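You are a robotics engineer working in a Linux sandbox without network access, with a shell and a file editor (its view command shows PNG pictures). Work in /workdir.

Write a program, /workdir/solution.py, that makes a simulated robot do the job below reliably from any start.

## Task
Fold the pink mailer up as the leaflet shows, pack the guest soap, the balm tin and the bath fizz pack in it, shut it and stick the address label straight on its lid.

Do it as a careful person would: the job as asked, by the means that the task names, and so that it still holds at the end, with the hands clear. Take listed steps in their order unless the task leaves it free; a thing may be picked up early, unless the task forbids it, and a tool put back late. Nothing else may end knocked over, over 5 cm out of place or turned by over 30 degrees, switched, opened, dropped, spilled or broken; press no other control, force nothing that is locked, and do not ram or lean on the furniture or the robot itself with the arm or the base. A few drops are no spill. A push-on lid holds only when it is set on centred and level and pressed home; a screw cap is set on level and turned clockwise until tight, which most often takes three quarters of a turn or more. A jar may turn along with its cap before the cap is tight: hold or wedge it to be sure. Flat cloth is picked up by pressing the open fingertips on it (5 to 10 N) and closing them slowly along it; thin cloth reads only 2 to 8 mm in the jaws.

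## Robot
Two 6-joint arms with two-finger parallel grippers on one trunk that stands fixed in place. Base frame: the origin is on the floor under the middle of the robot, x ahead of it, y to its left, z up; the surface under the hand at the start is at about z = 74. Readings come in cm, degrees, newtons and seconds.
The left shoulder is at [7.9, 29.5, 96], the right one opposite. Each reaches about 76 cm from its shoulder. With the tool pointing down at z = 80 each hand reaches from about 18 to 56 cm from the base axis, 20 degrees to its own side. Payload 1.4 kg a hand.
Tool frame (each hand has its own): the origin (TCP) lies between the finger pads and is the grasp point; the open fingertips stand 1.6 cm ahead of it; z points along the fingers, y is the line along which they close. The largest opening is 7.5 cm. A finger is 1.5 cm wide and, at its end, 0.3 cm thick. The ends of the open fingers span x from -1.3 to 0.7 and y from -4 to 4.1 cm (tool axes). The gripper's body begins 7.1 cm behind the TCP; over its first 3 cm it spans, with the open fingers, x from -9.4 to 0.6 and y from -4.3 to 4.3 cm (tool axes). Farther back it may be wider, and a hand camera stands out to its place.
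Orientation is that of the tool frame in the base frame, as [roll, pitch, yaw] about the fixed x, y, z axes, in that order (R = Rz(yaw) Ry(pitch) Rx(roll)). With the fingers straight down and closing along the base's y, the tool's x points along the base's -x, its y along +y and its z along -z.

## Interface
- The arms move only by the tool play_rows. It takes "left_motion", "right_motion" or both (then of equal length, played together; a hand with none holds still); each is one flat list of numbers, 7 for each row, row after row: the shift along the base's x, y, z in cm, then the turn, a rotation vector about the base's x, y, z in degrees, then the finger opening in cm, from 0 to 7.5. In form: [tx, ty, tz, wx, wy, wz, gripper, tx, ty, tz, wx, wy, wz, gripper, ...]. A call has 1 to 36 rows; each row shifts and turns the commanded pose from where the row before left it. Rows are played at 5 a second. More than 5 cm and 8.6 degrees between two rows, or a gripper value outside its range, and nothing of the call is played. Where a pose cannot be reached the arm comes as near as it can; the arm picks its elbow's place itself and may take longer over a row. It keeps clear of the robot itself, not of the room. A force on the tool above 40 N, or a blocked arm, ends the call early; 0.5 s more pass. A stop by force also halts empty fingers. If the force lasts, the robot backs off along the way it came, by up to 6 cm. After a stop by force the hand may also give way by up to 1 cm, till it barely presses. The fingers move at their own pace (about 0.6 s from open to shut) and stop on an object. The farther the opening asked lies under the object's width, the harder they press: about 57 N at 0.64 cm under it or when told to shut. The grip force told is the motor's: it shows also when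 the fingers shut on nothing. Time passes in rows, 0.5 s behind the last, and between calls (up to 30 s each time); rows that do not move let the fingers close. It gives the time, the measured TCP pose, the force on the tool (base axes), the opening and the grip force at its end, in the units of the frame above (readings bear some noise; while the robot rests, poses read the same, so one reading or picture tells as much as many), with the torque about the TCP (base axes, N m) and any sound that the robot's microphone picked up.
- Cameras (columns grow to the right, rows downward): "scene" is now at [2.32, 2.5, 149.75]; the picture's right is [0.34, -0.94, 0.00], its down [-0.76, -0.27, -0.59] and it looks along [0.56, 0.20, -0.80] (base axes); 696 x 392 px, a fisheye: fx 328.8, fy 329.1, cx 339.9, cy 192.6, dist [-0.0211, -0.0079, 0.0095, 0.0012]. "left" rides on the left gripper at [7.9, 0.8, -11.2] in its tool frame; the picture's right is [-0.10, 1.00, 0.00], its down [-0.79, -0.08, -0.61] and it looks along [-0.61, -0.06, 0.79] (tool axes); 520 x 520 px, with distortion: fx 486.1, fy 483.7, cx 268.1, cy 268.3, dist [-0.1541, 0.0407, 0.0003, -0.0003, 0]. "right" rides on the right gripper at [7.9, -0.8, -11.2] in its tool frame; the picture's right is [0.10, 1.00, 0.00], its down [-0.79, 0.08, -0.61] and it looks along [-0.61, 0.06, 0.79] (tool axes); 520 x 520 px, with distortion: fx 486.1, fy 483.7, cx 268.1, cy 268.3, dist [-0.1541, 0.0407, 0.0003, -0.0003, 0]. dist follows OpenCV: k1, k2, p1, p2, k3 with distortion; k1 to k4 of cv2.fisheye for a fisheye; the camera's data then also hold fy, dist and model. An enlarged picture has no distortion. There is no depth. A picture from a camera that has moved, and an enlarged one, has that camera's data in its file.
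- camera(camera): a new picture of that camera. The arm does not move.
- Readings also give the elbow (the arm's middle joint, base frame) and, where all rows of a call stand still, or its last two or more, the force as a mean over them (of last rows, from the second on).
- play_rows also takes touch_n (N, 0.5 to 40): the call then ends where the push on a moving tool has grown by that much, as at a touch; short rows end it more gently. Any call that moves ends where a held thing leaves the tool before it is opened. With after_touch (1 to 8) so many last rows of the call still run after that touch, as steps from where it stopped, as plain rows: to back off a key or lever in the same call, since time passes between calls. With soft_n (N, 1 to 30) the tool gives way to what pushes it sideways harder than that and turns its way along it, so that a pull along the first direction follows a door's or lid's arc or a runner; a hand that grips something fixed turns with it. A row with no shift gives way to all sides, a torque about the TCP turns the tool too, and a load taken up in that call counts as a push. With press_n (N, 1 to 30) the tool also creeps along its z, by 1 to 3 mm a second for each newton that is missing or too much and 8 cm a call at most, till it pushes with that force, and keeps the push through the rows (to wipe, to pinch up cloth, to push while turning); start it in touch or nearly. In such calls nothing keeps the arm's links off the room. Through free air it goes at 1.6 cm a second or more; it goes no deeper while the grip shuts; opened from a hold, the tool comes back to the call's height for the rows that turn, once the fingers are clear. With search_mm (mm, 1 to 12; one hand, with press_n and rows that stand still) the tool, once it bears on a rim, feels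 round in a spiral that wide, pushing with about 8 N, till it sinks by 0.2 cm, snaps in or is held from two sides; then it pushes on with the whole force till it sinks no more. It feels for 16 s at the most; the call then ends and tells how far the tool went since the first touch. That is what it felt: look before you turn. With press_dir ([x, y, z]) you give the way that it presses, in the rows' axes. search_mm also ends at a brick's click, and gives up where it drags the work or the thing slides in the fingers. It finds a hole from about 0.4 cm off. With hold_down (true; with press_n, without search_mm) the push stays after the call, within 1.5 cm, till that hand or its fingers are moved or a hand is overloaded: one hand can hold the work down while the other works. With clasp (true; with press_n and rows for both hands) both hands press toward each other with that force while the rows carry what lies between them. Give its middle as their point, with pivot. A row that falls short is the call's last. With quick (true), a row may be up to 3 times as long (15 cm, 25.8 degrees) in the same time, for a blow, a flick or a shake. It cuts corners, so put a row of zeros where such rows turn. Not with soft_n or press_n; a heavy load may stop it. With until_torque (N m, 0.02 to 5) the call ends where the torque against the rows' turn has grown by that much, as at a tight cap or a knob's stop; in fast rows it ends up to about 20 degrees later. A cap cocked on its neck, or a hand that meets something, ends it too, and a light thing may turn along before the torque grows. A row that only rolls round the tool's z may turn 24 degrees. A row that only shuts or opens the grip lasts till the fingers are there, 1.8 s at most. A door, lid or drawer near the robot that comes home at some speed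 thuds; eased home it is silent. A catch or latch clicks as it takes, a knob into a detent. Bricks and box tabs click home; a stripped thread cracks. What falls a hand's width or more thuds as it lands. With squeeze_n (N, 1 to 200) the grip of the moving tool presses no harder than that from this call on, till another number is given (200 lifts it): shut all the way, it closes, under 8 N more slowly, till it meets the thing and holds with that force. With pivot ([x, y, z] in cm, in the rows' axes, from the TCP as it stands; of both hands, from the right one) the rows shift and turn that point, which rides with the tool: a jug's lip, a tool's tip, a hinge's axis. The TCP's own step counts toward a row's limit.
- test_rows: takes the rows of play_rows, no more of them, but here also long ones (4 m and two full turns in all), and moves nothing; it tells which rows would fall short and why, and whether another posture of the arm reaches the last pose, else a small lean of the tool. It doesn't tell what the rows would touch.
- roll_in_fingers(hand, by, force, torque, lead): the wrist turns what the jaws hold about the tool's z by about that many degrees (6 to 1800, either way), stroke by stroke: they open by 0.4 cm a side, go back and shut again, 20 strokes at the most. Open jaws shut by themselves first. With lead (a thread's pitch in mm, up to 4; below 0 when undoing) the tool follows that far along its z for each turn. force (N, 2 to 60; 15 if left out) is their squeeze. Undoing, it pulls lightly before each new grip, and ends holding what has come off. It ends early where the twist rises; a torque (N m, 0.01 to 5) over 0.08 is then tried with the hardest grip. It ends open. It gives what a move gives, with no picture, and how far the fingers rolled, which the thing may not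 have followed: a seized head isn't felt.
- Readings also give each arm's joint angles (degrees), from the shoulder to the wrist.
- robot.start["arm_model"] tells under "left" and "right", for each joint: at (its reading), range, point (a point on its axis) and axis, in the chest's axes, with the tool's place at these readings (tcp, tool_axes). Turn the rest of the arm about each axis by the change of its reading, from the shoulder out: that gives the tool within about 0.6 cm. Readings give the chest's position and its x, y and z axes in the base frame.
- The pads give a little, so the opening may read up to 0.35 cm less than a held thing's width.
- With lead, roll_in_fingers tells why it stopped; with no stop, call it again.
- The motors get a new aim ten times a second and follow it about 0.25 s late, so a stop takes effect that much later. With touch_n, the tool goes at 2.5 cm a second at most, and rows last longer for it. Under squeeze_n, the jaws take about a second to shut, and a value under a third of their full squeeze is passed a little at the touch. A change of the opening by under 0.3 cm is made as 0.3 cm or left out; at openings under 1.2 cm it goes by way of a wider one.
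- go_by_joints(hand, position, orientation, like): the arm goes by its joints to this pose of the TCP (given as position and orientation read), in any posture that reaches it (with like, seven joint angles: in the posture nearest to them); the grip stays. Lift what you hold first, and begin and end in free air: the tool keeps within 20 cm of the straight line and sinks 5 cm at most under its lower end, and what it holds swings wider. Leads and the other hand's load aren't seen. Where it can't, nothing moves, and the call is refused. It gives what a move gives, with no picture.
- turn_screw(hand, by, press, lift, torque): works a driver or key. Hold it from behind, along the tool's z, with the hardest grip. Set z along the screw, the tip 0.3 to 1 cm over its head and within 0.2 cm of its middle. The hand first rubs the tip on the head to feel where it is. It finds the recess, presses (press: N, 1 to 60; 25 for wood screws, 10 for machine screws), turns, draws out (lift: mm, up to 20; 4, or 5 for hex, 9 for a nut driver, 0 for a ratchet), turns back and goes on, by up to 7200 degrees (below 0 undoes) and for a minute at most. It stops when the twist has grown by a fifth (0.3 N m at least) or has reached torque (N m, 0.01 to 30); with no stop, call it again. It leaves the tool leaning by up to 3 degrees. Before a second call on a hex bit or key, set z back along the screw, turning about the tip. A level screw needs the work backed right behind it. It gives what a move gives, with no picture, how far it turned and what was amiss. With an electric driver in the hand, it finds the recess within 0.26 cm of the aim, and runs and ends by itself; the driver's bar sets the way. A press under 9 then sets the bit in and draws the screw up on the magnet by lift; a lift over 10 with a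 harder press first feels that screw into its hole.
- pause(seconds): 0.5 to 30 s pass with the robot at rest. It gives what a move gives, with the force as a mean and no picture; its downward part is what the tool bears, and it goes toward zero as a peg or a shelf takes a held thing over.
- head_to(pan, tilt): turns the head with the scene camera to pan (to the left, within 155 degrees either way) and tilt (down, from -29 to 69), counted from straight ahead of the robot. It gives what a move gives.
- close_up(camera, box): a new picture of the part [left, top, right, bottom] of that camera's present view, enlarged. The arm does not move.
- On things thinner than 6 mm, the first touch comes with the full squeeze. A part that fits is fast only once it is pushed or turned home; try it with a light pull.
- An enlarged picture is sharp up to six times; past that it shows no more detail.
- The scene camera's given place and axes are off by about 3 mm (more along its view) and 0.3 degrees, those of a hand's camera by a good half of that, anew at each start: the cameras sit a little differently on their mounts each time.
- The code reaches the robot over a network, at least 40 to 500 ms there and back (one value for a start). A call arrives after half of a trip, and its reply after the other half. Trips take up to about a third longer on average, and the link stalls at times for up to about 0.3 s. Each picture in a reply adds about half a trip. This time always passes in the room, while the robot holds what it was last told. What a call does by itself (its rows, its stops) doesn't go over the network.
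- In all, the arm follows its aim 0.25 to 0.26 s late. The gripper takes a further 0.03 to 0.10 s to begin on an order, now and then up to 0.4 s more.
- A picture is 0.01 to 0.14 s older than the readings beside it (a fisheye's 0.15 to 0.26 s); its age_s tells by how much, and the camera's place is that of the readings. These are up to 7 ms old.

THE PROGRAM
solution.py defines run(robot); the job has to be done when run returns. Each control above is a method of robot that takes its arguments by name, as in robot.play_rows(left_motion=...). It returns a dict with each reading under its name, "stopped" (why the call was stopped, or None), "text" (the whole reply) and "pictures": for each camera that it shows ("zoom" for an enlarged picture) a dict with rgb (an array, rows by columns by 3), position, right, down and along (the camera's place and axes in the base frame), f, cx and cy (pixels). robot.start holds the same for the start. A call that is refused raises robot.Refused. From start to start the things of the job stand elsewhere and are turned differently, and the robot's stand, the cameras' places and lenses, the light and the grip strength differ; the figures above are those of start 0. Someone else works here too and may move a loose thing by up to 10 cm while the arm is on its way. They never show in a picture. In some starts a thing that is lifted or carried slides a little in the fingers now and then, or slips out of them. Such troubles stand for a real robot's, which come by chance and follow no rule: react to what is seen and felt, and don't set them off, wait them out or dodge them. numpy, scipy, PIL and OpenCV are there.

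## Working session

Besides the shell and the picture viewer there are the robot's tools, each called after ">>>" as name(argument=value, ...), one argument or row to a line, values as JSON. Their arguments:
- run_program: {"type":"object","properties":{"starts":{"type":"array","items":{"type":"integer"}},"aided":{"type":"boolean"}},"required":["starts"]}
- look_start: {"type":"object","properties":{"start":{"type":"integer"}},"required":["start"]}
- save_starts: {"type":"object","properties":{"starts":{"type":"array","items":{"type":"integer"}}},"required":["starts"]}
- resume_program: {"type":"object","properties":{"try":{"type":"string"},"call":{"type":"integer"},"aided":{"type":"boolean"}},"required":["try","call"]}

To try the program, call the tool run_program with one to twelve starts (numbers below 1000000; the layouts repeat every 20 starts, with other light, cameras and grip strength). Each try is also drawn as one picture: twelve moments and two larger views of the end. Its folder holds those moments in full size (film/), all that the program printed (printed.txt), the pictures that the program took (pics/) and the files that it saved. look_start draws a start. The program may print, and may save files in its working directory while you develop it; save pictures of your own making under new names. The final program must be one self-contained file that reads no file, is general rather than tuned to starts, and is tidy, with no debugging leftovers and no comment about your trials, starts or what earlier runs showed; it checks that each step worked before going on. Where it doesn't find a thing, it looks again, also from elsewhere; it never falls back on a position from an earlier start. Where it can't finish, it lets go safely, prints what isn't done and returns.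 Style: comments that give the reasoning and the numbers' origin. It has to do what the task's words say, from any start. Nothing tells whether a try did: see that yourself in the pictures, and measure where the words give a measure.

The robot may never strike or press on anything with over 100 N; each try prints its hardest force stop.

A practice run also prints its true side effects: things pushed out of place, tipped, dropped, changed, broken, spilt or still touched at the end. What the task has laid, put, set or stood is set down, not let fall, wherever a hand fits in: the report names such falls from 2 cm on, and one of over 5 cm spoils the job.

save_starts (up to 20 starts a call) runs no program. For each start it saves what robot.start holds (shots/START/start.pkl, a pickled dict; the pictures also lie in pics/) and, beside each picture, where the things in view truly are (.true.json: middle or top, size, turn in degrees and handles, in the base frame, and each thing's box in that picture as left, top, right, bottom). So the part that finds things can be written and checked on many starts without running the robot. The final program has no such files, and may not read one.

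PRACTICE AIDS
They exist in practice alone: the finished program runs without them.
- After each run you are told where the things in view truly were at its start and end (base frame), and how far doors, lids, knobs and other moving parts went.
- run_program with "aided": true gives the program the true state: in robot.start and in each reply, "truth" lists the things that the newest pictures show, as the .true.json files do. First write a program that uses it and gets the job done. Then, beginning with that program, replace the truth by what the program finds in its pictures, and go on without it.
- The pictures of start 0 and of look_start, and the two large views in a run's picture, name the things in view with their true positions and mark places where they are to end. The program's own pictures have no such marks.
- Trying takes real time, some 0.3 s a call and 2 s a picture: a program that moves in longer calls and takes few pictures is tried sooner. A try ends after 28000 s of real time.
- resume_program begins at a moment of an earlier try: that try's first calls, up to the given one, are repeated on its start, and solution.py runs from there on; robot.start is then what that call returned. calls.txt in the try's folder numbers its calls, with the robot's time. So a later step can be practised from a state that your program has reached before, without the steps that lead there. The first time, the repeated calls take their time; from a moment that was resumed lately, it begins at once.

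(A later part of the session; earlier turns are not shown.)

```bash
cd /workdir && sed -n 330,623p dev/e_job.py
```

```text
        s, other, step = SIDE[hand], OTHER[hand], partial(self.astride, hand)
        holder = self.arm[other]
        held, before, flat = holder.goal, holder.now, self.angles[hand + " outer"] < 25
        self.angles.update(zip(side_panels(hand), (49, 51, 61)))
        if flat:
            self.go(hand, TRAVEL, step(21.5, 8, 15, 0), BRISK, step(22, 2.5, 25, 0))
            self.go(other, self.box @ about((0, -9 * s, 0), X, 8 * s) @ inv(self.box) @ held)
            self.go(hand, step(20.5, 1.7, 28, 0), step(18.3, 1.7, 28, 0))
            self.move({other: [held], hand: [step(18, 1.7, 28, 0, 1.5, 0.5)]})
            self.box = pose(p=(holder.now - before)[:3, 3] * (1, 1, 0)) @ self.box
            marks = [(17.6, 1.9, 28, 0, 1, 1.2), (15.5, 4.2, 28, 0, 1.3, 1.1), (12.5, 6.8, 25, 2, 1.4, 0.4), (9.6, 7.8, 22, 4, 2.5, -0.3), (7.2, 8, 20, 5, 3, -1.5),
                     (5.4, 7.2, 18, 5.2, 2.2, -2.6), (4.7, 5.7, 15, 5, 1.2, -3.2)]
        else:
            self.go(hand, TRAVEL, step(13, 12, 25, 5), BRISK, step(12, 5.8, 35, 5))
            marks = [(11, 5.8, 35, 5, 1, 0), (7.3, 6.4, 35, 5.2, 2, -0.3), (5, 6.1, 29, 5.2, 2.3, -1.3), (4.7, 5.4, 20, 5, 1.2, -3.2)]
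        marks = np.array(marks + [(4.7, 4, 12, 4.5, 0.3, -3.5), (5.4, 2.6, 7, 3.7, -0.3, -3.5), (6.2, 1.8, 1, 2.9, -0.8, -3.3)])
        self.follow(hand, [step(*(a + t * (b - a))) for a, b in zip(marks, marks[1:]) for t in np.linspace(0.125, 1, 8)], stride=2.5, limit=2)
        self.expect(apply(self.arm[hand].now, TIP)[2] < self.table + 3.5, "the inner wall has not gone down")

    def seat_tabs(self, hand):
        """The slots have only 1 mm of play. A light squeeze brings the tabs over them, and the pads, sliding down the wall, drag them in.
        Where they jam on the base before that, a hard squeeze forces them on, and the next round finds the crease easier."""
        arm, step, clicks = self.arm[hand], partial(self.astride, hand), self.clicks
        for _ in range(4):
            self.go(hand, step(7, 1.8, 0, 2), SLOW, step(8.5, 1.9, 0, 0), rest=6, squeeze_n=12)
            self.expect(arm.width > 0.5, "the side wall is not in the fingers")
            self.go(hand, SLOW, step(8.5, 1.6, 0, 0, 0, -9), step(8.5, 1, 0, 0, 0, -18), rest=2)
            if self.clicks == clicks:
                self.go(hand, 0, rest=6, squeeze_n=200)
            self.go(hand, (arm.now, Push()), 2.6, 2.6, squeeze_n=200, rest=0)
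            if self.clicks > clicks:
                break
            self.go(hand, step(6.2, 1.8, 0, 2.9), rest=3)
        self.leave(hand, 2.6)
        self.park(hand)
        self.expect(self.clicks > clicks, "the tabs did not click")
        self.angles.update(zip(side_panels(hand), (90, 80, 100)))

    def nudge_ear(self, hand, u):
        """Push an ear that has strayed outward back past its place; it springs back to about square."""
        R = jaws(100 * SIDE[hand], 38)
        first, *way = (self.at((u, v * SIDE[hand], z), R) for v, z in ((14.5, 8), (14.5, 1.8), (7.8, 1.8), (12, 1.8), (12, 8)))
        self.go(hand, TRAVEL, (first, 0), BRISK, *way, rest=0)

    def roll_side(self, hand):
        """Roll a side wall, from whatever state it is in, over two ears that stand square."""
        self.expect(self.rolled or self.angles["front"] > 79, "the front wall leans out")
        if self.angles[hand + " outer"] < 25:
            ears = {hand + " front ear": -2.5, hand + " back ear": 2.5}
            self.park(hand)
            self.look(*ears)
            for ear, u in ears.items():
                if self.angles[ear] < 77:
                    self.nudge_ear(hand, u)
                self.angles[ear] = 88
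        if self.angles[hand + " outer"] < 72:
            self.roll_over(hand)
        else:
            self.go(hand, TRAVEL, self.astride(hand, 6.5, 8, 0, 4), STEADY, self.astride(hand, 6.5, 1.8, 0, 4), rest=0)
        self.seat_tabs(hand)
        self.rolled += (hand,)
        self.angles.update(front=88.5, back=88.5)
        self.look()

    def shift(self, hand, place, play=1.5):
        """The hand that holds a wall sets the box elsewhere."""
        arm = self.arm[hand]
        if apart(self.box, place) > play:
            T = place @ inv(self.box) @ arm.goal
            self.go(hand, (raised(arm.goal, 0.5), Push()), BRISK, raised(T, 0.5), STEADY, T, Push(-12 * Z, PAD))
            self.box = place
            self.look()

    def gift_grip(self, name, place, turn=0, roll=0, lean=0):
        """The TCP pose on a gift, with the lower fingertip about 5 mm over what the gift lies on."""
        _, _, ahead, usual = BERTHS[name]
        R = jaws(180, usual + lean, roll)
        return place @ pose(rot(Z, turn)) @ tool((-ahead, 0, 0.55 + 3 * sind(abs(roll))), R, fingertip(R, X, 0))

    def take_gift(self, name, attitude):
        """The hand's own camera corrects the aim just before the grip. The squeeze is light, as the wrappers are."""
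        arm, width = self.arm["left"], GIFTS[name][1]
        T = self.gift_grip(name, self.places[name], *attitude)
        self.go("left", TRAVEL, (raised(T, 7), OPEN), BRISK, raised(T, 3.5), rest=2)
        gift = self.confirm("left", name, self.places[name])
        T = self.gift_grip(name, gift, *attitude)
        self.things.pop(name)
        self.go("left", STEADY, raised(T, 2.7), rest=2)
        drift = T[:3, 1] * ((arm.now - arm.goal)[:3, 3] @ T[:3, 1])
        self.go("left", SLOW, pose(p=-0.7 * drift) @ T, rest=2)
        self.expect(arm.now[2, 3] < T[2, 3] + 1.1, f"a finger came down on the {name}")
        self.grasp("left", name, width - 0.6, width + 0.4, squeeze_n=12)
        self.taken, self.in_hand = T, inv(arm.now) @ gift
        self.in_hand[1, 3] = (inv(T) @ gift)[1, 3]
        arm.carried = [apply(self.in_hand, BODIES[name])]
        self.go("left", STEADY, raised(T, 2), BRISK, raised(T, 4), rest=0)

    def lay_gift(self, name):
        """The gift may have slid in the fingers, so it is measured there. It is lowered, eased toward the back wall and set down."""
        arm, width = self.arm["left"], GIFTS[name][1] + 0.5

        def berth():
            return self.box @ pose(p=(*BERTHS[name][:2], CARD))

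        for _ in range(3):
            self.go("left", CARRY, raised(self.gift_grip(name, berth()), 7))
            if self.look() < 1:
                break
        self.expect(arm.width > 1, f"the {name} has slipped out of the fingers")
        foot = apply(inv(arm.now), self.confirm("left", name, arm.now @ self.in_hand)[:3, 3])
        T = tool(berth()[:3, 3], self.gift_grip(name, berth())[:3, :3], foot)
        snug = pose(p=1.5 * self.box[:3, 0]) @ T
        self.go("left", STEADY, raised(T, 6), raised(T, 0.8), SLOW, raised(snug, 0.6), (snug, Push(-Z)), rest=2)
        self.expect(arm.now[2, 3] < T[2, 3] + 1, f"the {name} has landed on something")
        arm.carried, self.places[name] = (), berth()
        self.go("left", (arm.now, Push()), width, width, STEADY, raised(arm.now, 3), BRISK, raised(arm.now, 8), squeeze_n=200)

    def on_flap(self, spot, out, upright, force):
        """Gives the function that sets a finger on a flap of the upright lid, whose hinge is at spot. Its arguments: the finger's side, the
        fingertip's angle round the hinge, the hand's turn, the opening, the share of the force, the fingertip's distance from the hinge, how far the
        lid gives way and how far the force is turned."""
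        axis = np.cross(out, -X)

        def step(finger, angle, turn, width, share, radius, bend=0, veer=0):
            point = fingertip(upright, finger, width)
            tip = apply(panel_poses(self.angles)["lid"], spot) - bend * X + radius * rot(axis, angle) @ out
            return self.at(tip, rot(axis, turn) @ upright, point), width, Push(share * self.box[:3, :3] @ rot(axis, veer) @ force, point)

        return step

    def twist(self, hand, step, start, share):
        """A push on a flap would bend the lid instead, so its crease is begun by a twist; then the outer finger pushes it past square."""
        turn = min(78, start + 10)
        self.approach(hand, step(X, start - 12, min(78, start + 24), 4, 0, 7.5))
        self.go(hand, STEADY, step(X, start - 35, turn, 4, 0, 3.4), step(X, start, turn, 0, 0, 2.8), 0, 0,
                *(step(X, angle, angle, 0, share, 2.8) for angle in np.linspace(min(78, start + 15), 78, 4)), step(X, 80, 78, 3, 0.8, 3), 3, rest=0)
        self.follow(hand, [step(X, angle, 78, 3, 1, 3) for angle in range(90, 123, 4)], limit=2.5)
        self.go(hand, 3, rest=10)

    def fold_wing(self, hand):
        """After the twist the wing rests at about 60 degrees. One finger then bends it on to 145 while the other backs the lid, which leaves it at
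        85: between 83 and 101 it passes inside the side wall."""
        s, wing = SIDE[hand], hand + " wing"
        step = self.on_flap((17.2, s * 7.7, 0), s * Y, jaws(s * 90, 58), (0.5, -3.1 * s, 0))

        def poke(angle):
            turn, width, share, radius, bend = (np.interp(angle, (60, 80, 100, 120, 160), marks) for marks in (
                (6, 0, 0, 0, 0), (5.5, 5.4, 4.8, 3.6, 2), (0.35, 0.75, 0.8, 1, 1), (3.4, 3.4, 3.1, 2.9, 2.9), (0, 0.4, 0.4, -0.2, 0)))
            return step(-X, angle, turn, width, share, radius, bend, min(0, angle - 99))

        if self.angles[wing] < 45:
            self.twist(hand, step, self.angles[wing], 0)
            self.go(hand, step(X, 70, 70, 3, 0, 3), step(X, 50, 60, 3, 0, 7), BRISK, step(-X, 40, 20, 6, 0, 7))
            self.angles[wing] = 60
            self.look(wing)
        else:
            self.go(hand, TRAVEL, step(-X, 40, 20, 6, 0, 7), rest=0)
        self.go(hand, step(-X, 48, 12, 6, 0, 3.4))
        self.follow(hand, [poke(angle) for angle in range(65, 143, 3)], stride=1.5, limit=2)
        self.angles[wing] = 143
        self.go(hand, SLOW, step(-X, 147, 0, 2.83, 0, 4.9), rest=20)
        self.go(hand, step(-X, 125, 0, OPEN, 0, 7.3), OPEN, BRISK, step(-X, 55, 0, OPEN, 0, 7.3))
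        self.angles[wing] = 86
        self.look(wing)

    def on_ridge(self, lid, lean, width, force=0, depth=2, behind=0):
        """The left hand astride the lid's end, its far finger on the lid and its near one on the tuck."""
        upright = jaws(90, 48)
        point = fingertip(upright, X, width)
        spot = apply(panel_poses({"back": 90, "lid": lid})["lid"], (21.96 - depth, 1.5, -CARD / 2 - behind))
        return self.at(spot, rot(-Y, lean) @ upright, point), width, Push(-force * Z, point)

    def fold_tuck(self):
        """The tuck would spring back too far to pass the front wall. So the right hand bends it, and the left takes it over while it is bent."""
        step, (left, right) = self.on_flap((21.96, -3.8, 0), Z, jaws(-90, 48), (1.3, 0, -4)), self.arm.values()
        self.twist("right", step, self.angles["tuck"], 1.2)
        self.angles["tuck"] = 107
        self.look("lid")
        self.expect(self.angles["lid"] < 25 and apply(right.now, TIP + right.push[3:])[2] < self.table + 16.2, "the tuck has not bent")
        astride = partial(self.on_ridge, self.angles["lid"], 0)
        self.go("left", TRAVEL, astride(4.9, 0, -4, 2), STEADY, astride(4.9, 0, 0.9, 2),
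                SLOW, astride(4.4, 0, 1.2, 1), astride(3.8, 1, 2, 0.4), self.on_ridge(2, 0, 2.9, 1.5))
        self.expect((left.now - left.goal)[2, 3] < 1.2, "the fingers are not astride the lid's end")
        back = pose(p=self.box[:3, :3] @ (-4, -2, 0.8)) @ right.now
        self.go("right", (right.now, Push()), STEADY, back, BRISK, pose(p=-6 * self.box[:3, 1]) @ raised(back, 3), rest=0)
        self.park("right")
        self.angles["tuck"] = 127
        self.look("lid")

    def close(self):
        """Swing the lid down with the tuck held in. Once the tuck's end is behind the front wall, the near finger draws out."""
        step = self.on_ridge
        self.go("left", SLOW, step(2, 0, 2.9, 1.5), STEADY, *(step(lid, lid, 2.9, 1.8 + lid / 70) for lid in range(10, 61, 10)),
                SLOW, step(66, 61, 3.1, 2.6), step(71, 58, 3.4, 2.6))
        self.angles.update(back=90, lid=90, tuck=89)
        self.go("left", SLOW, step(73, 42, 4.2, 2.6), step(75, 22, 4.6, 3), rest=0)
        self.press_home()

    def press_lid(self):
        """Press down a lid whose tuck is already behind the front wall."""
        self.approach("left", self.on_ridge(45, 22, 4.6))
        self.go("left", STEADY, self.on_ridge(70, 22, 4.6), rest=0)
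        self.press_home()

    def press_home(self):
        self.go("left", SLOW, self.on_ridge(90, 15, 4.6, 4), self.on_ridge(90, 15, 4.6, 12), rest=5)
        self.let_go("left", raised(self.arm["left"].now, 12))
        self.park("left")

    def is_shut(self):
        """From above, a lid that is ajar looks much like a shut one, so the left camera looks from the side. A loose tuck creeps out within 3 s."""
        if self.angles["lid"] > 45:
            self.look("lid", "tuck")
        if self.angles["lid"] > 45:
            self.angles.update(lid=90, tuck=89)
            self.go("left", TRAVEL, (self.at((0, 14, 9), jaws(90, 42)), OPEN), rest=3)
            likeness = Likeness(self.hand_view("left"), self.wood["left"], self.arm["left"].parts[:4])
            self.angles["lid"] = max(range(90, 0, -3), key=lambda lid: likeness.score(self.box, self.angles | {"lid": lid}))
            print('   lid', self.angles["lid"])  #dev
            self.park("left")
        return self.angles["lid"] > 83

    def swivel(self, turn):
        """Turn the shut box to the left. Pushed at the left end of its back wall, it turns about a point 4 cm right of its middle."""
        R, pivot = jaws(95, 30), (0, -4.3, 0)
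        behind = self.at((7.5, 7, 3), R)
        self.approach("left", (raised(behind, 6), 0))
        self.go("left", STEADY, behind, *(self.box @ about(pivot, Z, angle) @ tool((5.7, 7, 3), R) for angle in np.linspace(0, turn, 4)))
        self.box = self.box @ about(pivot, Z, turn)
        self.go("left", self.at((7.5, 7, 3), R), BRISK, self.at((7.5, 7, 9), R), rest=0)
        self.park("left")
        self.look()

    def take_label(self, grip, pitch):
        """Pinch the label's free end by its faces and peel it upward. A steep hand first scoops the end up with one finger."""
        def held(u, z):
            return label @ pose(p=(u, 0, z)) @ pitched(grip, pitch)

        def under(u, z, width):
            return label @ tool((u, 1, z), R, fingertip(R, -X, width)), width

        label, R = self.places[LABEL], pitched(grip, pitch)[:3, :3]
        if pitch < 60:
            self.go("right", TRAVEL, (held(-1 - 4.5 * cosd(pitch), 4.5 * sind(pitch)), 3.4), rest=2)
            self.go("right", STEADY, held(-2, 0.2), SLOW, held(0, 0.2), rest=2)
            self.go("right", (held(0, 0.3), 1.2), 0, 0, 0, SLOW, held(0, 2), rest=0)
        else:
            self.go("right", TRAVEL, under(-5, 6, 7.4), STEADY, under(-5.3, 0, 7.4), SLOW, under(-4.7, -1.8, 7.4), rest=2)
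            self.go("right", SLOW, under(-3.9, -1.1, 7.4), under(-3.3, 0.5, 6), under(-2.5, 0.6, 2), under(-2.3, 0.4, 1.2), 0, 0, 0, rest=0)
        self.go("right", SLOW, held(0.7, 4), held(0.7, 7), BRISK, held(0.7, 10))

    def stick_label(self, grip, pitch):
        """The head checks how the label sits in the fingers. Its far end is laid down first, and the left hand presses on it while the right lets go
        and draws out; then the near end is pressed on."""
        arm, R = self.arm["right"], jaws(np.interp(grip[1, 2], (-0.7, 0.1), (50, 100)), 45)
        point, skew, low = fingertip(R, X, 0), np.eye(4), np.interp(-grip[0, 0], (0.35, 0.7), (5, 17))

        def held(rise, z=0):
            return spot @ pose(p=(7.5 - 7.5 * cosd(rise), 0, 7.5 * sind(rise) + z)) @ pitched(inv(skew) @ grip, pitch)

        def press(u):
            self.land("left", spot @ tool((u, 0, 0), R, point), 2, Push(-7 * Z, point))

        def hover():
            self.go("right", CARRY, raised(self.box @ LABEL_SPOT, 12) @ pitched(grip, 14), rest=3)

        self.look()
        unhidden, aside = self.box, arm.goal
        hover()
        # The arm now hides much of the box. If that seems to have moved, the arm goes aside for a clear look.
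        if self.look(behind=[apply(arm.now @ inv(grip), BODIES[LABEL] * 1.3)]) < 0.7:
            self.box = unhidden
        else:
            self.go("right", CARRY, aside)
            self.look()
            hover()
        spot = self.box @ LABEL_SPOT
        # The label droops by about 7 degrees.
        expected = arm.now @ inv(grip) @ about((-1.5, 0, 0), Y, 7)
        if (seen := self.seen_at("scene", LABEL, expected)) is not None:
            skew = inv(expected) @ seen
        elif self.seen_at("scene", LABEL, self.places[LABEL]) is not None:
            self.label_held = None
            raise Failed("the label has stayed on its feeder")
        self.go("right", STEADY, held(pitch, 3), SLOW, held(pitch, 1.5), *map(held, np.linspace(pitch, low, 4)))
        self.label_held = None
        press(2.5)
        self.go("right", SLOW, (held(low, 0.3), 1.4), 1.4, pose(p=-3.7 * spot[:3, 0]) @ held(low, 0.3), rest=0)
        self.go("right", BRISK, raised(arm.goal, 3), rest=0)
        self.park("right")
        self.let_go("left")
        press(-2.2)
        self.let_go("left", raised(self.arm["left"].now, 8))
        self.park("left")
```

```bash
cd /workdir && ./P 119_start35 350 393 | cut -c1-200
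```

```text
350 r[ 3.1 -3.8 11.4] e[-0.2 -0.2 -0.3] f[-0. 0.3 -0.2] w2.8/1 box[-0.6 0.2 0.1] 0/0
351 r[ -0.1 -11.7 11.6] e[-0. 0.2 -0.1] f[-0.3 -1. 0.3] w7.5/0 box[-0.6 0.2 0.1] 0/0 Rw=85
352 @ 399 box[-0.6 0.3 0.1] -1/0
353 l[-1.5 8.6 9.2] e[ 0.1 -0.2 0.3] f[ 0.8 0.2 -1.8] w4.0/0 box[-0.6 0.3 0.1] -1/0
354 l[-23.1 43. 22.7] e[-0.1 -0.1 0.2] f[-0. -0.1 -0.9] w4.0/0 r[-20.7 -45.4 22.8] e[-0.1 0.2 0.3] f[ 0.2 -0.3 0.5] w7.5/0 box[-0.6 0.3 0.1] -1/0
355 @ 403 box[-0.6 0.2 0.1] -1/0
356 r[ 7.1 -3.5 23.8] e[-0.4 0.3 -0. ] f[-1.6 -2.1 2.4] w3.9/0 box[-0.6 0.2 0.1] -1/0
357 @ 405 box[-0.6 0.2 0.1] -1/0
358 r[ 2.5 -3.5 16.7] e[-0.4 0.3 -0.2] f[ 3.7 1. -3.7] w3.0/1 box[0.1 0.1 0.1] 1/0 Lid=6 tuck flap=73
359 r[ 2.5 -3.5 16.6] e[-0.4 0.3 0.2] f[ 5.4 1.9 -5. ] w3.0/3 box[0.1 0.1 0.1] 1/0 tuck flap=75
360 r[ 3.5 -3.5 16.3] e[0.1 0.3 1.4] f[ 3.1 0.8 -5.7] w3.0/3 box[0.1 0.1 0.2] 1/0 tuck flap=87
361 r[ 3.3 -3.5 15.2] e[-0. 0.3 0.3] f[ 3. 0.3 -6.4] w3.0/3 box[0.1 0.1 0.2] 1/0 tuck flap=108
362 r[ 3.3 -3.6 14.4] e[-0.1 0.2 -0.4] f[ 1.7 -0.5 -5.5] w3.0/2 box[0.1 0.1 0.1] 1/0 Lid=4 tuck flap=125
   SEE 363 [ 0.   0.  -0.3] tuck:125>107
363 @ 411 box[-0.6 0.1 0.1] 0/0 tuck
364 l[ 5.3 1.3 15.6] e[-0.2 -0.2 1.1] f[-0.1 0.3 -2.1] w4.5/52 box[-0.6 0. 0.2] 0/0 Lid=-3 tuck flap=77
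365 r[ -3.7 -12.4 11.5] e[0. 0.1 0.5] f[-2.2 -1.4 0.3] w3.0/0 box[-0.6 0. 0.2] 0/0 tuck
366 r[-23.9 -48.5 22.8] e[-0. 0.1 0.3] f[-0.2 0.1 -0.3] w3.0/0 box[-0.6 0. 0.2] 0/0 tuck
   SEE 367 [ 0.1  0.  -0.3] tuck:77>127
367 @ 415 box[-0.7 0.1 0.2] 0/0 tuck
368 l[-2.9 1. 9.6] e[-0.1 -0.5 1.1] f[ 3.9 -1.8 -5.3] w4.5/50 box[ 0.5 -0.2 0.1] -1/0 Lw=88 Lid=60 Rw=88 tuck flap=69
369 l[-2.9 0.7 8.8] e[ 0.1 -0.8 0.9] f[-2.5 3.6 -0.8] w4.5/2 box[ 1.3 -0.6 0.1] -1/0 Lid=71 tuck flap=14
370 l[-4.1 1.4 5.4] e[-0.8 -0.1 -0.1] f[-1.2 2.5 -8.9] w4.5/1 box[ 1.2 -0.5 0.1] -1/0 Lid=88
371 l[-6.5 0.9 17.5] e[-0. -0.1 0.2] f[-0.8 1. 0.5] w4.5/0 box[ 1.2 -0.5 0.1] -1/0 Lid=52 tuck flap=22
372 l[-23.4 43.3 22.4] e[-0.3 -0.1 0. ] f[ 0.3 -0.2 1.8] w4.5/0 box[ 1.2 -0.5 0.1] -1/0 tuck
373 @ 422 box[-0.8 0.2 0.1] -0/0 tuck
374 l[-0. 13.8 9.2] e[-0. -0.2 0.2] f[-0.7 0.8 1.1] w7.3/0 box[-0.8 0.2 0.1] -0/0 tuck
376 l[-25.7 43.7 22.5] e[-0.2 -0.1 0.1] f[ 0.1 -0.1 0.8] w7.3/0 box[-0.8 0.2 0.1] -0/0 tuck
377 @ 426 box[-0.7 0.1 0.1] -0/0 tuck
378 @ 427 box[-0.7 0.1 0.1] -0/0 tuck
379 l[-0.1 13.8 9.3] e[-0.1 -0.2 0.3] f[-0.6 1. 1.6] w7.3/0 box[-0.7 0.1 0.1] -0/0 tuck
381 l[-25.6 43.7 22.4] e[-0.4 -0.3 -0.1] f[0.3 0.1 2.1] w7.3/0 box[-0.7 0.1 0.1] -0/0 tuck
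382 @ 432 box[-0.7 0.1 0.1] -0/0 tuck
383 @ 433 box[-0.7 0.1 0.1] -0/0 tuck
384 l[-0.1 13.8 9.3] e[-0.1 -0.2 0.3] f[-0.5 1. 1.5] w7.3/0 box[-0.7 0.1 0.1] -0/0 tuck
386 l[-25.5 43.7 22.5] e[-0.3 -0.2 0.1] f[0.2 0. 1.1] w7.3/0 box[-0.7 0.1 0.1] -0/0 tuck
387 @ 437 box[-0.7 0.1 0.1] -0/0 tuck
388 @ 438 box[-0.7 0.1 0.1] -0/0 tuck
389 l[-0. 13.8 9.2] e[-0. -0.2 0.2] f[-0.5 0.9 1.2] w7.3/0 box[-0.7 0.1 0.1] -0/0 tuck
391 l[-25.5 43.6 22.3] e[-0.2 -0.3 -0.1] f[0. 0.2 2. ] w7.3/0 box[-0.7 0.1 0.1] -0/0 tuck
392 @fail 442 box[-0.7 0.1 0.1] -0/0 tuck
```

```bash
cd /workdir && ./P 119_start24 344 394 | cut -c1-200
```

```text
344 l[-12.3 48. 22.8] e[ 0.2 -0.1 0.4] f[-0.7 0.5 -3.6] w4.0/0 r[-26.2 -39.5 22.2] e[ 0.2 0.1 -0.1] f[-0.6 -0.7 2.2] w7.5/0 box[ 0.3 -0.2 0.1] -0/0
345 @ 392 box[ 0.3 -0.2 0.1] -0/0
346 r[ 7.5 -3.8 23.8] e[-0.1 -0. 0. ] f[ 0.7 0.4 -0.1] w4.0/0 box[ 0.3 -0.2 0.1] -0/0
347 @ 394 box[ 0.3 -0.2 0.1] -0/0
348 r[ 3.1 -3.7 16.8] e[-0. 0.1 -0.1] f[ 3.5 1.4 -3.1] w3.0/2 box[ 1.8 -0.4 0.1] 1/0 Lid=5 tuck flap=73
349 r[ 3. -3.8 16.6] e[-0. 0. 0.2] f[ 3.8 1.4 -4.4] w3.0/2 box[ 1.8 -0.4 0.1] 1/0 tuck flap=75
350 r[ 3.9 -3.8 16.3] e[ 0.4 -0. 1.5] f[ 2.9 1.2 -5.4] w3.0/2 box[ 1.8 -0.4 0.2] 1/0 tuck flap=85
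351 r[ 3.8 -3.8 15.5] e[0.3 0. 0.6] f[ 2.4 0.6 -5.8] w3.0/3 box[ 1.8 -0.4 0.2] 1/0 tuck flap=102
352 r[ 3.4 -3.8 14.2] e[-0.1 -0. -0.6] f[ 3.2 0.7 -5.3] w3.0/3 box[ 1.8 -0.4 0.1] 1/0 Lid=5 tuck flap=124
353 r[ 2. -4.9 8.6] e[-1.5 -1.1 -6.2] f[ 1.8 0.7 -0.5] w3.0/0 box[ 1.8 -0.4 0.1] 2/0 tuck flap=64
   SEE 354 [ 0.1  0.1 -0.8] tuck:64>107
354 @ 401 box[ 0.4 -0.4 0.1] 1/0 tuck
355 l[ 6.5 1. 16.3] e[ 1.1 -0.5 1.8] f[ 1.2 -2.7 -6.5] w2.9/0 box[ 0.4 -0.4 0.1] 1/0 Lid=8 tuck
356 r[-0.4 -4.7 13.3] e[ 0.1 -0.2 -0.1] f[ 1. 0.9 -0.2] w5.0/0 box[ 0.4 -0.4 0.1] 1/0 tuck flap=56
357 r[-30.8 -42. 22.2] e[ 0.1 0.1 -0.1] f[-0.4 -0.1 1.2] w5.0/0 box[ 0.1 -0.6 0.1] 2/0 Lid=5 tuck flap=49
358 l[ 6. 0.3 23.1] e[ 0.4 -0.1 0.3] f[ 0.2 -0.5 -0.4] w7.5/0 box[ 0.1 -0.6 0.1] 2/0 tuck flap=54
359 l[-13. 48.1 22.6] e[ 0.3 -0.1 0.2] f[-0.8 0.6 -2.6] w7.5/0 box[ 0.1 -0.6 0.1] 2/0 tuck
360 @ 408 box[ 0.3 -0.4 0.1] 0/0 tuck
361 r[ 4.8 -3.6 23.7] e[0.2 0.2 0.3] f[ 0.2 -0.1 -0.1] w4.0/0 box[ 0.3 -0.4 0.1] 0/0 tuck
   SEE 362 [0.1 0.1 0.5] lid:1>17 tuck:54>-2
362 @ 410 box[ 0.3 -0.4 0.1] -0/0 tuck
363 r[-0.6 -4.5 13.1] e[-0.5 -0.7 -3.5] f[1.6 1.3 0. ] w3.0/0 box[ 0.3 -0.4 0.1] -0/0 tuck flap=64
364 r[-0.7 -4.5 11.9] e[-0.7 -0.7 -4.1] f[ 1.3 0.9 -0.2] w3.0/0
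365 r[ 0.6 -4.2 13.5] e[ 0.2 -0.4 -1. ] f[-1.4 -0.1 0.8] w3.0/0
366 r[ 0.6 -4.2 13.7] e[ 0.2 -0.4 -0.8] f[-1.1 0.1 0.3] w3.0/0
   SEE 367 [ 0.1  0.  -0.3] tuck:64>107
367 @ 415 box[ 0.3 -0.3 0.1] 0/0 tuck
368 l[ 6.3 0.7 16.2] e[ 0.8 -0.8 1.7] f[ 1. -1.5 -5.1] w2.9/0 box[ 0.3 -0.3 0.1] 0/0 Lid=10 tuck
369 r[-0.7 -3.9 16. ] e[-0.5 -0.3 -2.3] f[0.7 0.6 1.5] w7.5/0 box[-0.3 -0.2 0.1] -1/0 Lid=6 tuck flap=23
370 r[-31.6 -40.7 22.2] e[ 0.1 0.2 -0.1] f[-0.5 0. 1.5] w7.5/0 box[-0.3 -0.4 0.1] 0/0 tuck flap=47
371 l[ 5.4 0.1 23.1] e[ 0.3 -0.2 0.3] f[ 0.2 -0.7 -1.3] w7.5/0 box[-2.8 -0.3 0.1] 1/0 tuck
372 l[-11.5 48.9 22.7] e[ 0.3 -0. 0.3] f[-0.7 0.3 -2.9] w7.5/0 box[-2.8 -0.3 0.1] 1/0 tuck
373 @ 422 box[ 0.3 -0.1 0.1] -0/0 tuck
374 r[ -5. -33. 14.9] e[ -5.9 -29.2 -7.6] f[-1.4 1.1 2.1] w5.7/0 box[ 0.3 -0.1 0.1] -0/0 tuck
375 r[ 0.8 -3.9 21.6] e[-0.1 -0.1 -0.9] f[-0.3 -0.1 1. ] w4.0/0 box[ 0.3 -0.1 0.1] -0/0 tuck
376 @ 425 box[ 0.3 -0.2 0.1] -0/0 tuck
377 r[ 2. -3.7 15.5] e[-0.3 0.1 -1.4] f[ 1.9 0.2 -1.9] w3.0/2 box[ 1. -0.4 0.1] 2/0 Lid=5 tuck flap=99
378 r[ 1.9 -3.8 15.2] e[-0.3 0. -1.3] f[ 2.9 0.7 -3.2] w3.0/2 box[ 1. -0.4 0.1] 2/0 tuck flap=105
379 r[ 2.9 -3.8 15. ] e[ 0.2 -0. 0.2] f[ 1.5 0.5 -3. ] w3.0/2 box[ 1. -0.4 0.1] 2/0 tuck flap=114
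380 r[ 2.9 -3.8 15. ] e[ 0.2 -0. 0.2] f[ 1.5 0.5 -3.1] w3.0/1
381 @ 430 box[ 0.3 -0.4 0.1] -0/0 tuck
382 l[ 5.1 1.5 14.5] e[-0.4 0. 0. ] f[ 1.1 -0.9 -2.2] w2.9/0 box[ 0.3 -0.4 0.1] -0/0 Lid=3 tuck flap=124
383 r[ -2.3 -11.7 17.2] e[ 0.4 -0.3 0.3] f[-1.5 -0.1 -0.4] w3.0/0 box[ 0.3 -0.4 0.1] -0/0 tuck
384 r[-31.5 -38.8 22.3] e[ 0.2 0.1 -0.1] f[-0.8 -0.3 0.9] w3.0/0
385 @ 435 box[ 0.3 -0.2 0.1] -0/0 tuck
386 l[-2.8 1.7 8. ] e[-0. 0.2 -0.5] f[-3.7 3.4 0.2] w3.3/3 box[ 0.3 -0.1 0.1] -0/0 Lw=88 Lid=70 Rw=88 tuck flap=119
387 l[-2.5 1.5 8.3] e[ 0.5 -0. 0.4] f[-0.5 -0.3 -3.3] w4.6/1 box[ 0.3 -0.2 0.1] -0/0 Lid=68 tuck flap=102
388 l[-3.8 2. 4.6] e[-0.4 0.5 -1. ] f[-0.8 1.3 -9.1] w4.6/1 box[ 0.3 -0.2 0.1] -0/0 Lid=91 tuck flap=88
389 l[-5.9 1.2 17.1] e[ 0.2 -0.4 0.6] f[ 0. -0.1 -1.2] w4.6/0 box[ 0.3 -0.2 0.1] -0/0 tuck
390 l[-6.3 49.6 22.5] e[ 0.1 -0. 0.2] f[-0.5 0.3 -0.9] w4.6/0 box[ 0.3 -0.2 0.1] -0/0 tuck
391 @ 441 box[ 0.4 -0.3 0.1] -0/0 tuck
392 l[-0.1 13.9 8.8] e[-0.1 -0.1 -0.2] f[0.2 0.3 0.2] w7.5/0 box[ 0.4 -0.3 0.1] -0/0 tuck
394 l[-6.2 49.5 22.6] e[ 0.1 -0. 0.3] f[-0.5 0.2 -1.3] w7.5/0 box[ 0.4 -0.3 0.1] -0/0 tuck
```

```bash
cd /workdir && for s in 20 22 26 30 32 34 36 38; do n=$(grep '^== wings' runs/119_start$s/log.txt | awk '{print $5}'); echo "## $s"; ./P 119_start$s $((n+3)) $((n+11)) | sed -E 's/ box\[[^]]*\] -?[0-9]+\/-?0//' | cut -c1-150; done
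```

```text
## 20
347 r[ 2.8 -3.9 16.8] e[-0.1 -0.1 -0.2] f[ 1.6 0.7 -2.6] w3.0/2 Lid=6 tuck flap=72
348 r[ 2.8 -3.9 16.6] e[-0. -0.1 0.2] f[ 2.8 1.5 -4.1] w3.0/2 tuck flap=74
349 r[ 3.5 -3.9 15.9] e[ 0.1 -0.1 1.1] f[ 2.5 1. -4.9] w3.0/2 tuck flap=89
350 r[ 3.4 -3.9 15.2] e[ 0.1 -0.1 0.3] f[ 2. 0.4 -5.2] w3.0/2 Lid=3 tuck flap=102
351 r[ 3.3 -3.9 14.5] e[-0. -0.1 -0.4] f[ 1.5 0. -4.6] w3.0/2 tuck flap=114
352 @ 401 tuck
353 l[ 5.1 1.5 14.2] e[-0.4 -0. -0.2] f[ 0.3 0.3 -0.6] w2.9/2 Lid=3 tuck flap=130
354 r[ -4. -12.6 12.7] e[ 0.1 -0.1 0.3] f[-1.4 -0.8 0.3] w3.0/0 tuck
355 r[-25.5 -49.1 22.6] e[-0. -0.2 0.2] f[ 0.2 0.5 -2. ] w3.0/0 tuck
## 22
392 r[ 3. -3.9 16.6] e[ 0.1 -0.1 -0.3] f[ 2.4 2.3 -3.5] w3.0/2 Lid=5 tuck flap=74
393 r[ 3. -3.9 16.4] e[ 0.1 -0.1 -0. ] f[ 3.2 2.6 -4.9] w3.0/2 tuck flap=76
394 r[ 3.7 -3.8 15.5] e[0.3 0. 0.6] f[ 0.9 0.9 -4.9] w3.0/2 tuck flap=98
395 r[ 3.6 -3.8 15.1] e[ 0.3 -0. 0.2] f[ 0.8 0.6 -5.2] w3.0/2 tuck flap=104
396 r[ 3.6 -3.8 14.6] e[ 0.3 0. -0.2] f[-0.1 0. -4.7] w3.0/2 tuck flap=113
397 @ 449 tuck
398 l[ 5.4 1.5 14.1] e[-0.1 0. -0.3] f[ 0.1 0. -1. ] w2.9/0 Lid=3 tuck flap=136
399 r[ -2.2 -12.2 15.5] e[ 0.4 -0.5 0.2] f[ 6.1 5.3 -2.9] w3.0/0 tuck flap=130
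400 r[-24.5 -49.3 22.2] e[ 0.3 -0.2 -0.1] f[-0.7 -0.2 1.6] w3.0/0 tuck
## 26
352 r[ 2.9 -4. 16.9] e[-0.2 -0.2 -0.1] f[ 4.3 2.2 -4.3] w3.0/1 Lid=6 tuck flap=73
353 r[ 2.8 -3.9 16.7] e[-0.2 -0.1 0.3] f[ 5.3 2.6 -5.5] w3.0/3 tuck
354 r[ 3.7 -3.8 16.4] e[ 0.3 -0. 1.6] f[ 1.9 0.6 -6.2] w3.0/2 tuck flap=86
355 r[ 3.5 -3.9 15.5] e[ 0. -0.1 0.7] f[ 4.1 1.7 -7.3] w3.0/3 tuck flap=104
356 r[ 3.1 -4. 14.1] e[-0.3 -0.2 -0.8] f[ 4.7 1.8 -6.7] w3.0/2 tuck flap=128
357 r[ 2. -5.5 8.3] e[-1.5 -1.7 -6.5] f[ 5. 2.7 -3.4] w3.0/0 tuck flap=65
   SEE 358 [0.1 0.  0.2] tuck:65>107
358 @ 405 tuck
359 l[ 6.6 1.2 16.4] e[ 1.2 -0.3 2. ] f[-0.4 -1.4 -6.2] w2.9/0 Lid=8 tuck
360 r[-0.1 -5.5 13.2] e[-0.2 -0.2 0.1] f[ 3.5 2.3 -2.1] w5.0/0 Ri=96 tuck flap=60
## 30
365 r[ 2.9 -3.6 16.7] e[-0.2 0.2 -0.3] f[ 1.3 -0.4 -2.9] w3.0/2 Lid=5 tuck flap=74
366 r[ 2.8 -3.6 16.4] e[-0.2 0.2 0. ] f[ 2.6 0.5 -4.5] w3.0/3 tuck flap=76
367 r[ 3.6 -3.5 15.2] e[0.1 0.3 0.4] f[ 0.2 -1.4 -4.4] w3.0/2 tuck flap=102
368 r[ 3.5 -3.5 15.1] e[0.1 0.3 0.3] f[-0. -1.5 -4.4] w3.0/2 tuck flap=104
369 @ 418 tuck
370 l[ 4.9 1.4 14.6] e[-0.6 -0.1 0.2] f[ 0.9 -0.6 -3. ] w2.9/1 Lid=5 tuck flap=121
371 r[ -2.8 -10.9 16.8] e[-0. 0.1 0.2] f[-7.3 -5.3 0.9] w3.0/0 tuck
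372 r[-25.4 -48.8 22.4] e[0.1 0.1 0.1] f[-0.7 -0.6 -0.8] w3.0/0 tuck
373 @ 423 tuck
## 32
338 r[ 3. -3.6 16.8] e[-0. 0.2 -0.2] f[-1.8 -2.4 -2. ] w3.0/2 Lid=5 tuck flap=72
339 r[ 3.1 -3.7 16.7] e[0.1 0.1 0.2] f[-1.1 -1.7 -3.1] w3.0/2 tuck
340 r[ 3.6 -3.6 16.4] e[0.1 0.2 1.5] f[ 1.1 -0.7 -4.6] w3.0/2 tuck flap=82
341 r[ 3.5 -3.6 15.4] e[0. 0.2 0.6] f[ 1.7 -0.6 -5.7] w3.0/2 tuck flap=101
342 r[ 3.4 -3.6 14.6] e[-0.1 0.2 -0.2] f[ 1.4 -1. -5.7] w3.0/3 Lid=4 tuck flap=118
343 r[ 3.2 -3.7 14. ] e[-0.2 0.1 -0.9] f[ 1.3 -0.9 -5.2] w3.0/2 tuck flap=128
   SEE 344 [0.1 0.1 0.2] lid:-1>4 tuck:84>107
344 @ 393 tuck flap=84
345 l[ 4.9 0.8 15.2] e[-0.6 -0.7 0.8] f[ 1.2 0.7 -1.7] w2.9/0 Lid=3 tuck flap=115
346 r[ -3.6 -13. 11.4] e[0.3 0.1 0.7] f[-3.5 -2.5 1.5] w3.0/0 tuck
## 34
345 r[ 2.9 -3.7 16.7] e[-0. 0.1 -0.3] f[ 1.5 0. -2.4] w3.0/1 Lid=7 tuck flap=70
346 r[ 2.9 -3.8 16.5] e[-0. 0. 0.1] f[ 2.9 0.7 -3.8] w3.0/2 tuck flap=72
347 r[ 3.8 -3.9 16.3] e[ 0.5 -0.1 1.4] f[ 0.4 -0.2 -4.7] w3.0/2 tuck flap=82
348 r[ 3.8 -3.8 15.7] e[ 0.4 -0. 0.8] f[ 0.4 -0.5 -5.3] w3.0/3 tuck flap=94
349 r[ 3.4 -3.8 14.4] e[ 0.1 -0. -0.4] f[ 0.6 -0.7 -4.9] w3.0/2 Lid=6 tuck flap=117
350 r[ 2. -4.7 9. ] e[-1.3 -0.9 -5.8] f[-1.7 -1.2 0.7] w2.9/0 tuck flap=64
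   SEE 351 [ 0.  -0.   0.9] tuck:64>107
351 @ 399 tuck
352 l[ 6.4 0.9 16.3] e[ 0.9 -0.6 1.8] f[ 0.3 -0.9 -4.2] w2.8/0 Lid=8 tuck
353 r[-0.6 -4.2 14. ] e[0.2 0. 0.2] f[-1. -0.4 0.2] w5.0/0 tuck flap=54
## 36
363 r[ 3. -3.9 16.8] e[-0. -0.1 -0.1] f[ 2.4 0.8 -3.3] w3.0/2 Lid=6 tuck flap=72
364 r[ 3. -4. 16.8] e[ 0. -0.2 0.3] f[ 3.2 1.5 -4.4] w3.0/2 tuck
365 r[ 3.8 -3.9 16.5] e[ 0.4 -0.1 1.6] f[ 0.9 0.3 -5.3] w3.0/3 tuck flap=84
366 r[ 3.7 -4. 15.6] e[ 0.3 -0.2 0.7] f[ 1.8 0.4 -6.6] w3.0/3 tuck flap=102
367 r[ 3. -4.3 13. ] e[-0.4 -0.5 -1.8] f[ 4.8 2. -5.6] w3.0/0 tuck flap=133
368 r[ 2. -5.5 8.4] e[-1.4 -1.7 -6.5] f[ 5.3 2.7 -3. ] w3.0/0 tuck flap=65
   SEE 369 [ 0.2  0.  -0.9] tuck:65>107
369 @ 417 tuck
370 l[ 6.1 1. 16.4] e[ 0.6 -0.5 1.9] f[ 0.3 -0.6 -4.7] w2.9/0 Lid=11 tuck
371 r[-0.4 -5.5 13.1] e[-0. -0.2 -0. ] f[ 2.1 1.6 -1.1] w5.0/0 tuck flap=55
## 38
406 r[ 3.1 -3.8 16.9] e[ 0. 0. -0.] f[ 0.5 -0.3 -2.8] w3.0/2 Lid=4 tuck flap=74
407 r[ 3. -3.8 16.7] e[0. 0. 0.3] f[ 1.7 0.3 -4.4] w3.0/2 tuck flap=76
408 r[ 3.8 -3.8 16. ] e[ 0.3 -0. 1.1] f[ 0.5 -0.2 -5.1] w3.0/2 tuck flap=94
409 r[ 3.7 -3.9 15.3] e[ 0.3 -0.1 0.5] f[ 0.5 -0.4 -5.3] w3.0/2 tuck flap=106
410 r[ 3.6 -3.9 14.7] e[ 0.2 -0.1 -0.1] f[-0.2 -0.9 -4.7] w3.0/2 Lid=3 tuck flap=117
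411 @ 462 tuck
412 l[ 5.4 1.7 14. ] e[-0.1 0.2 -0.4] f[-0. -0.2 -1.2] w2.9/1 tuck flap=134
413 r[ -3.7 -12.8 12.6] e[ 0.2 -0.2 0.5] f[-0.5 0.3 -0.2] w3.0/0 tuck
414 r[-25.4 -48.9 22.6] e[0.1 0.1 0.2] f[-0.2 -0.1 -0.4] w3.0/0 tuck
```

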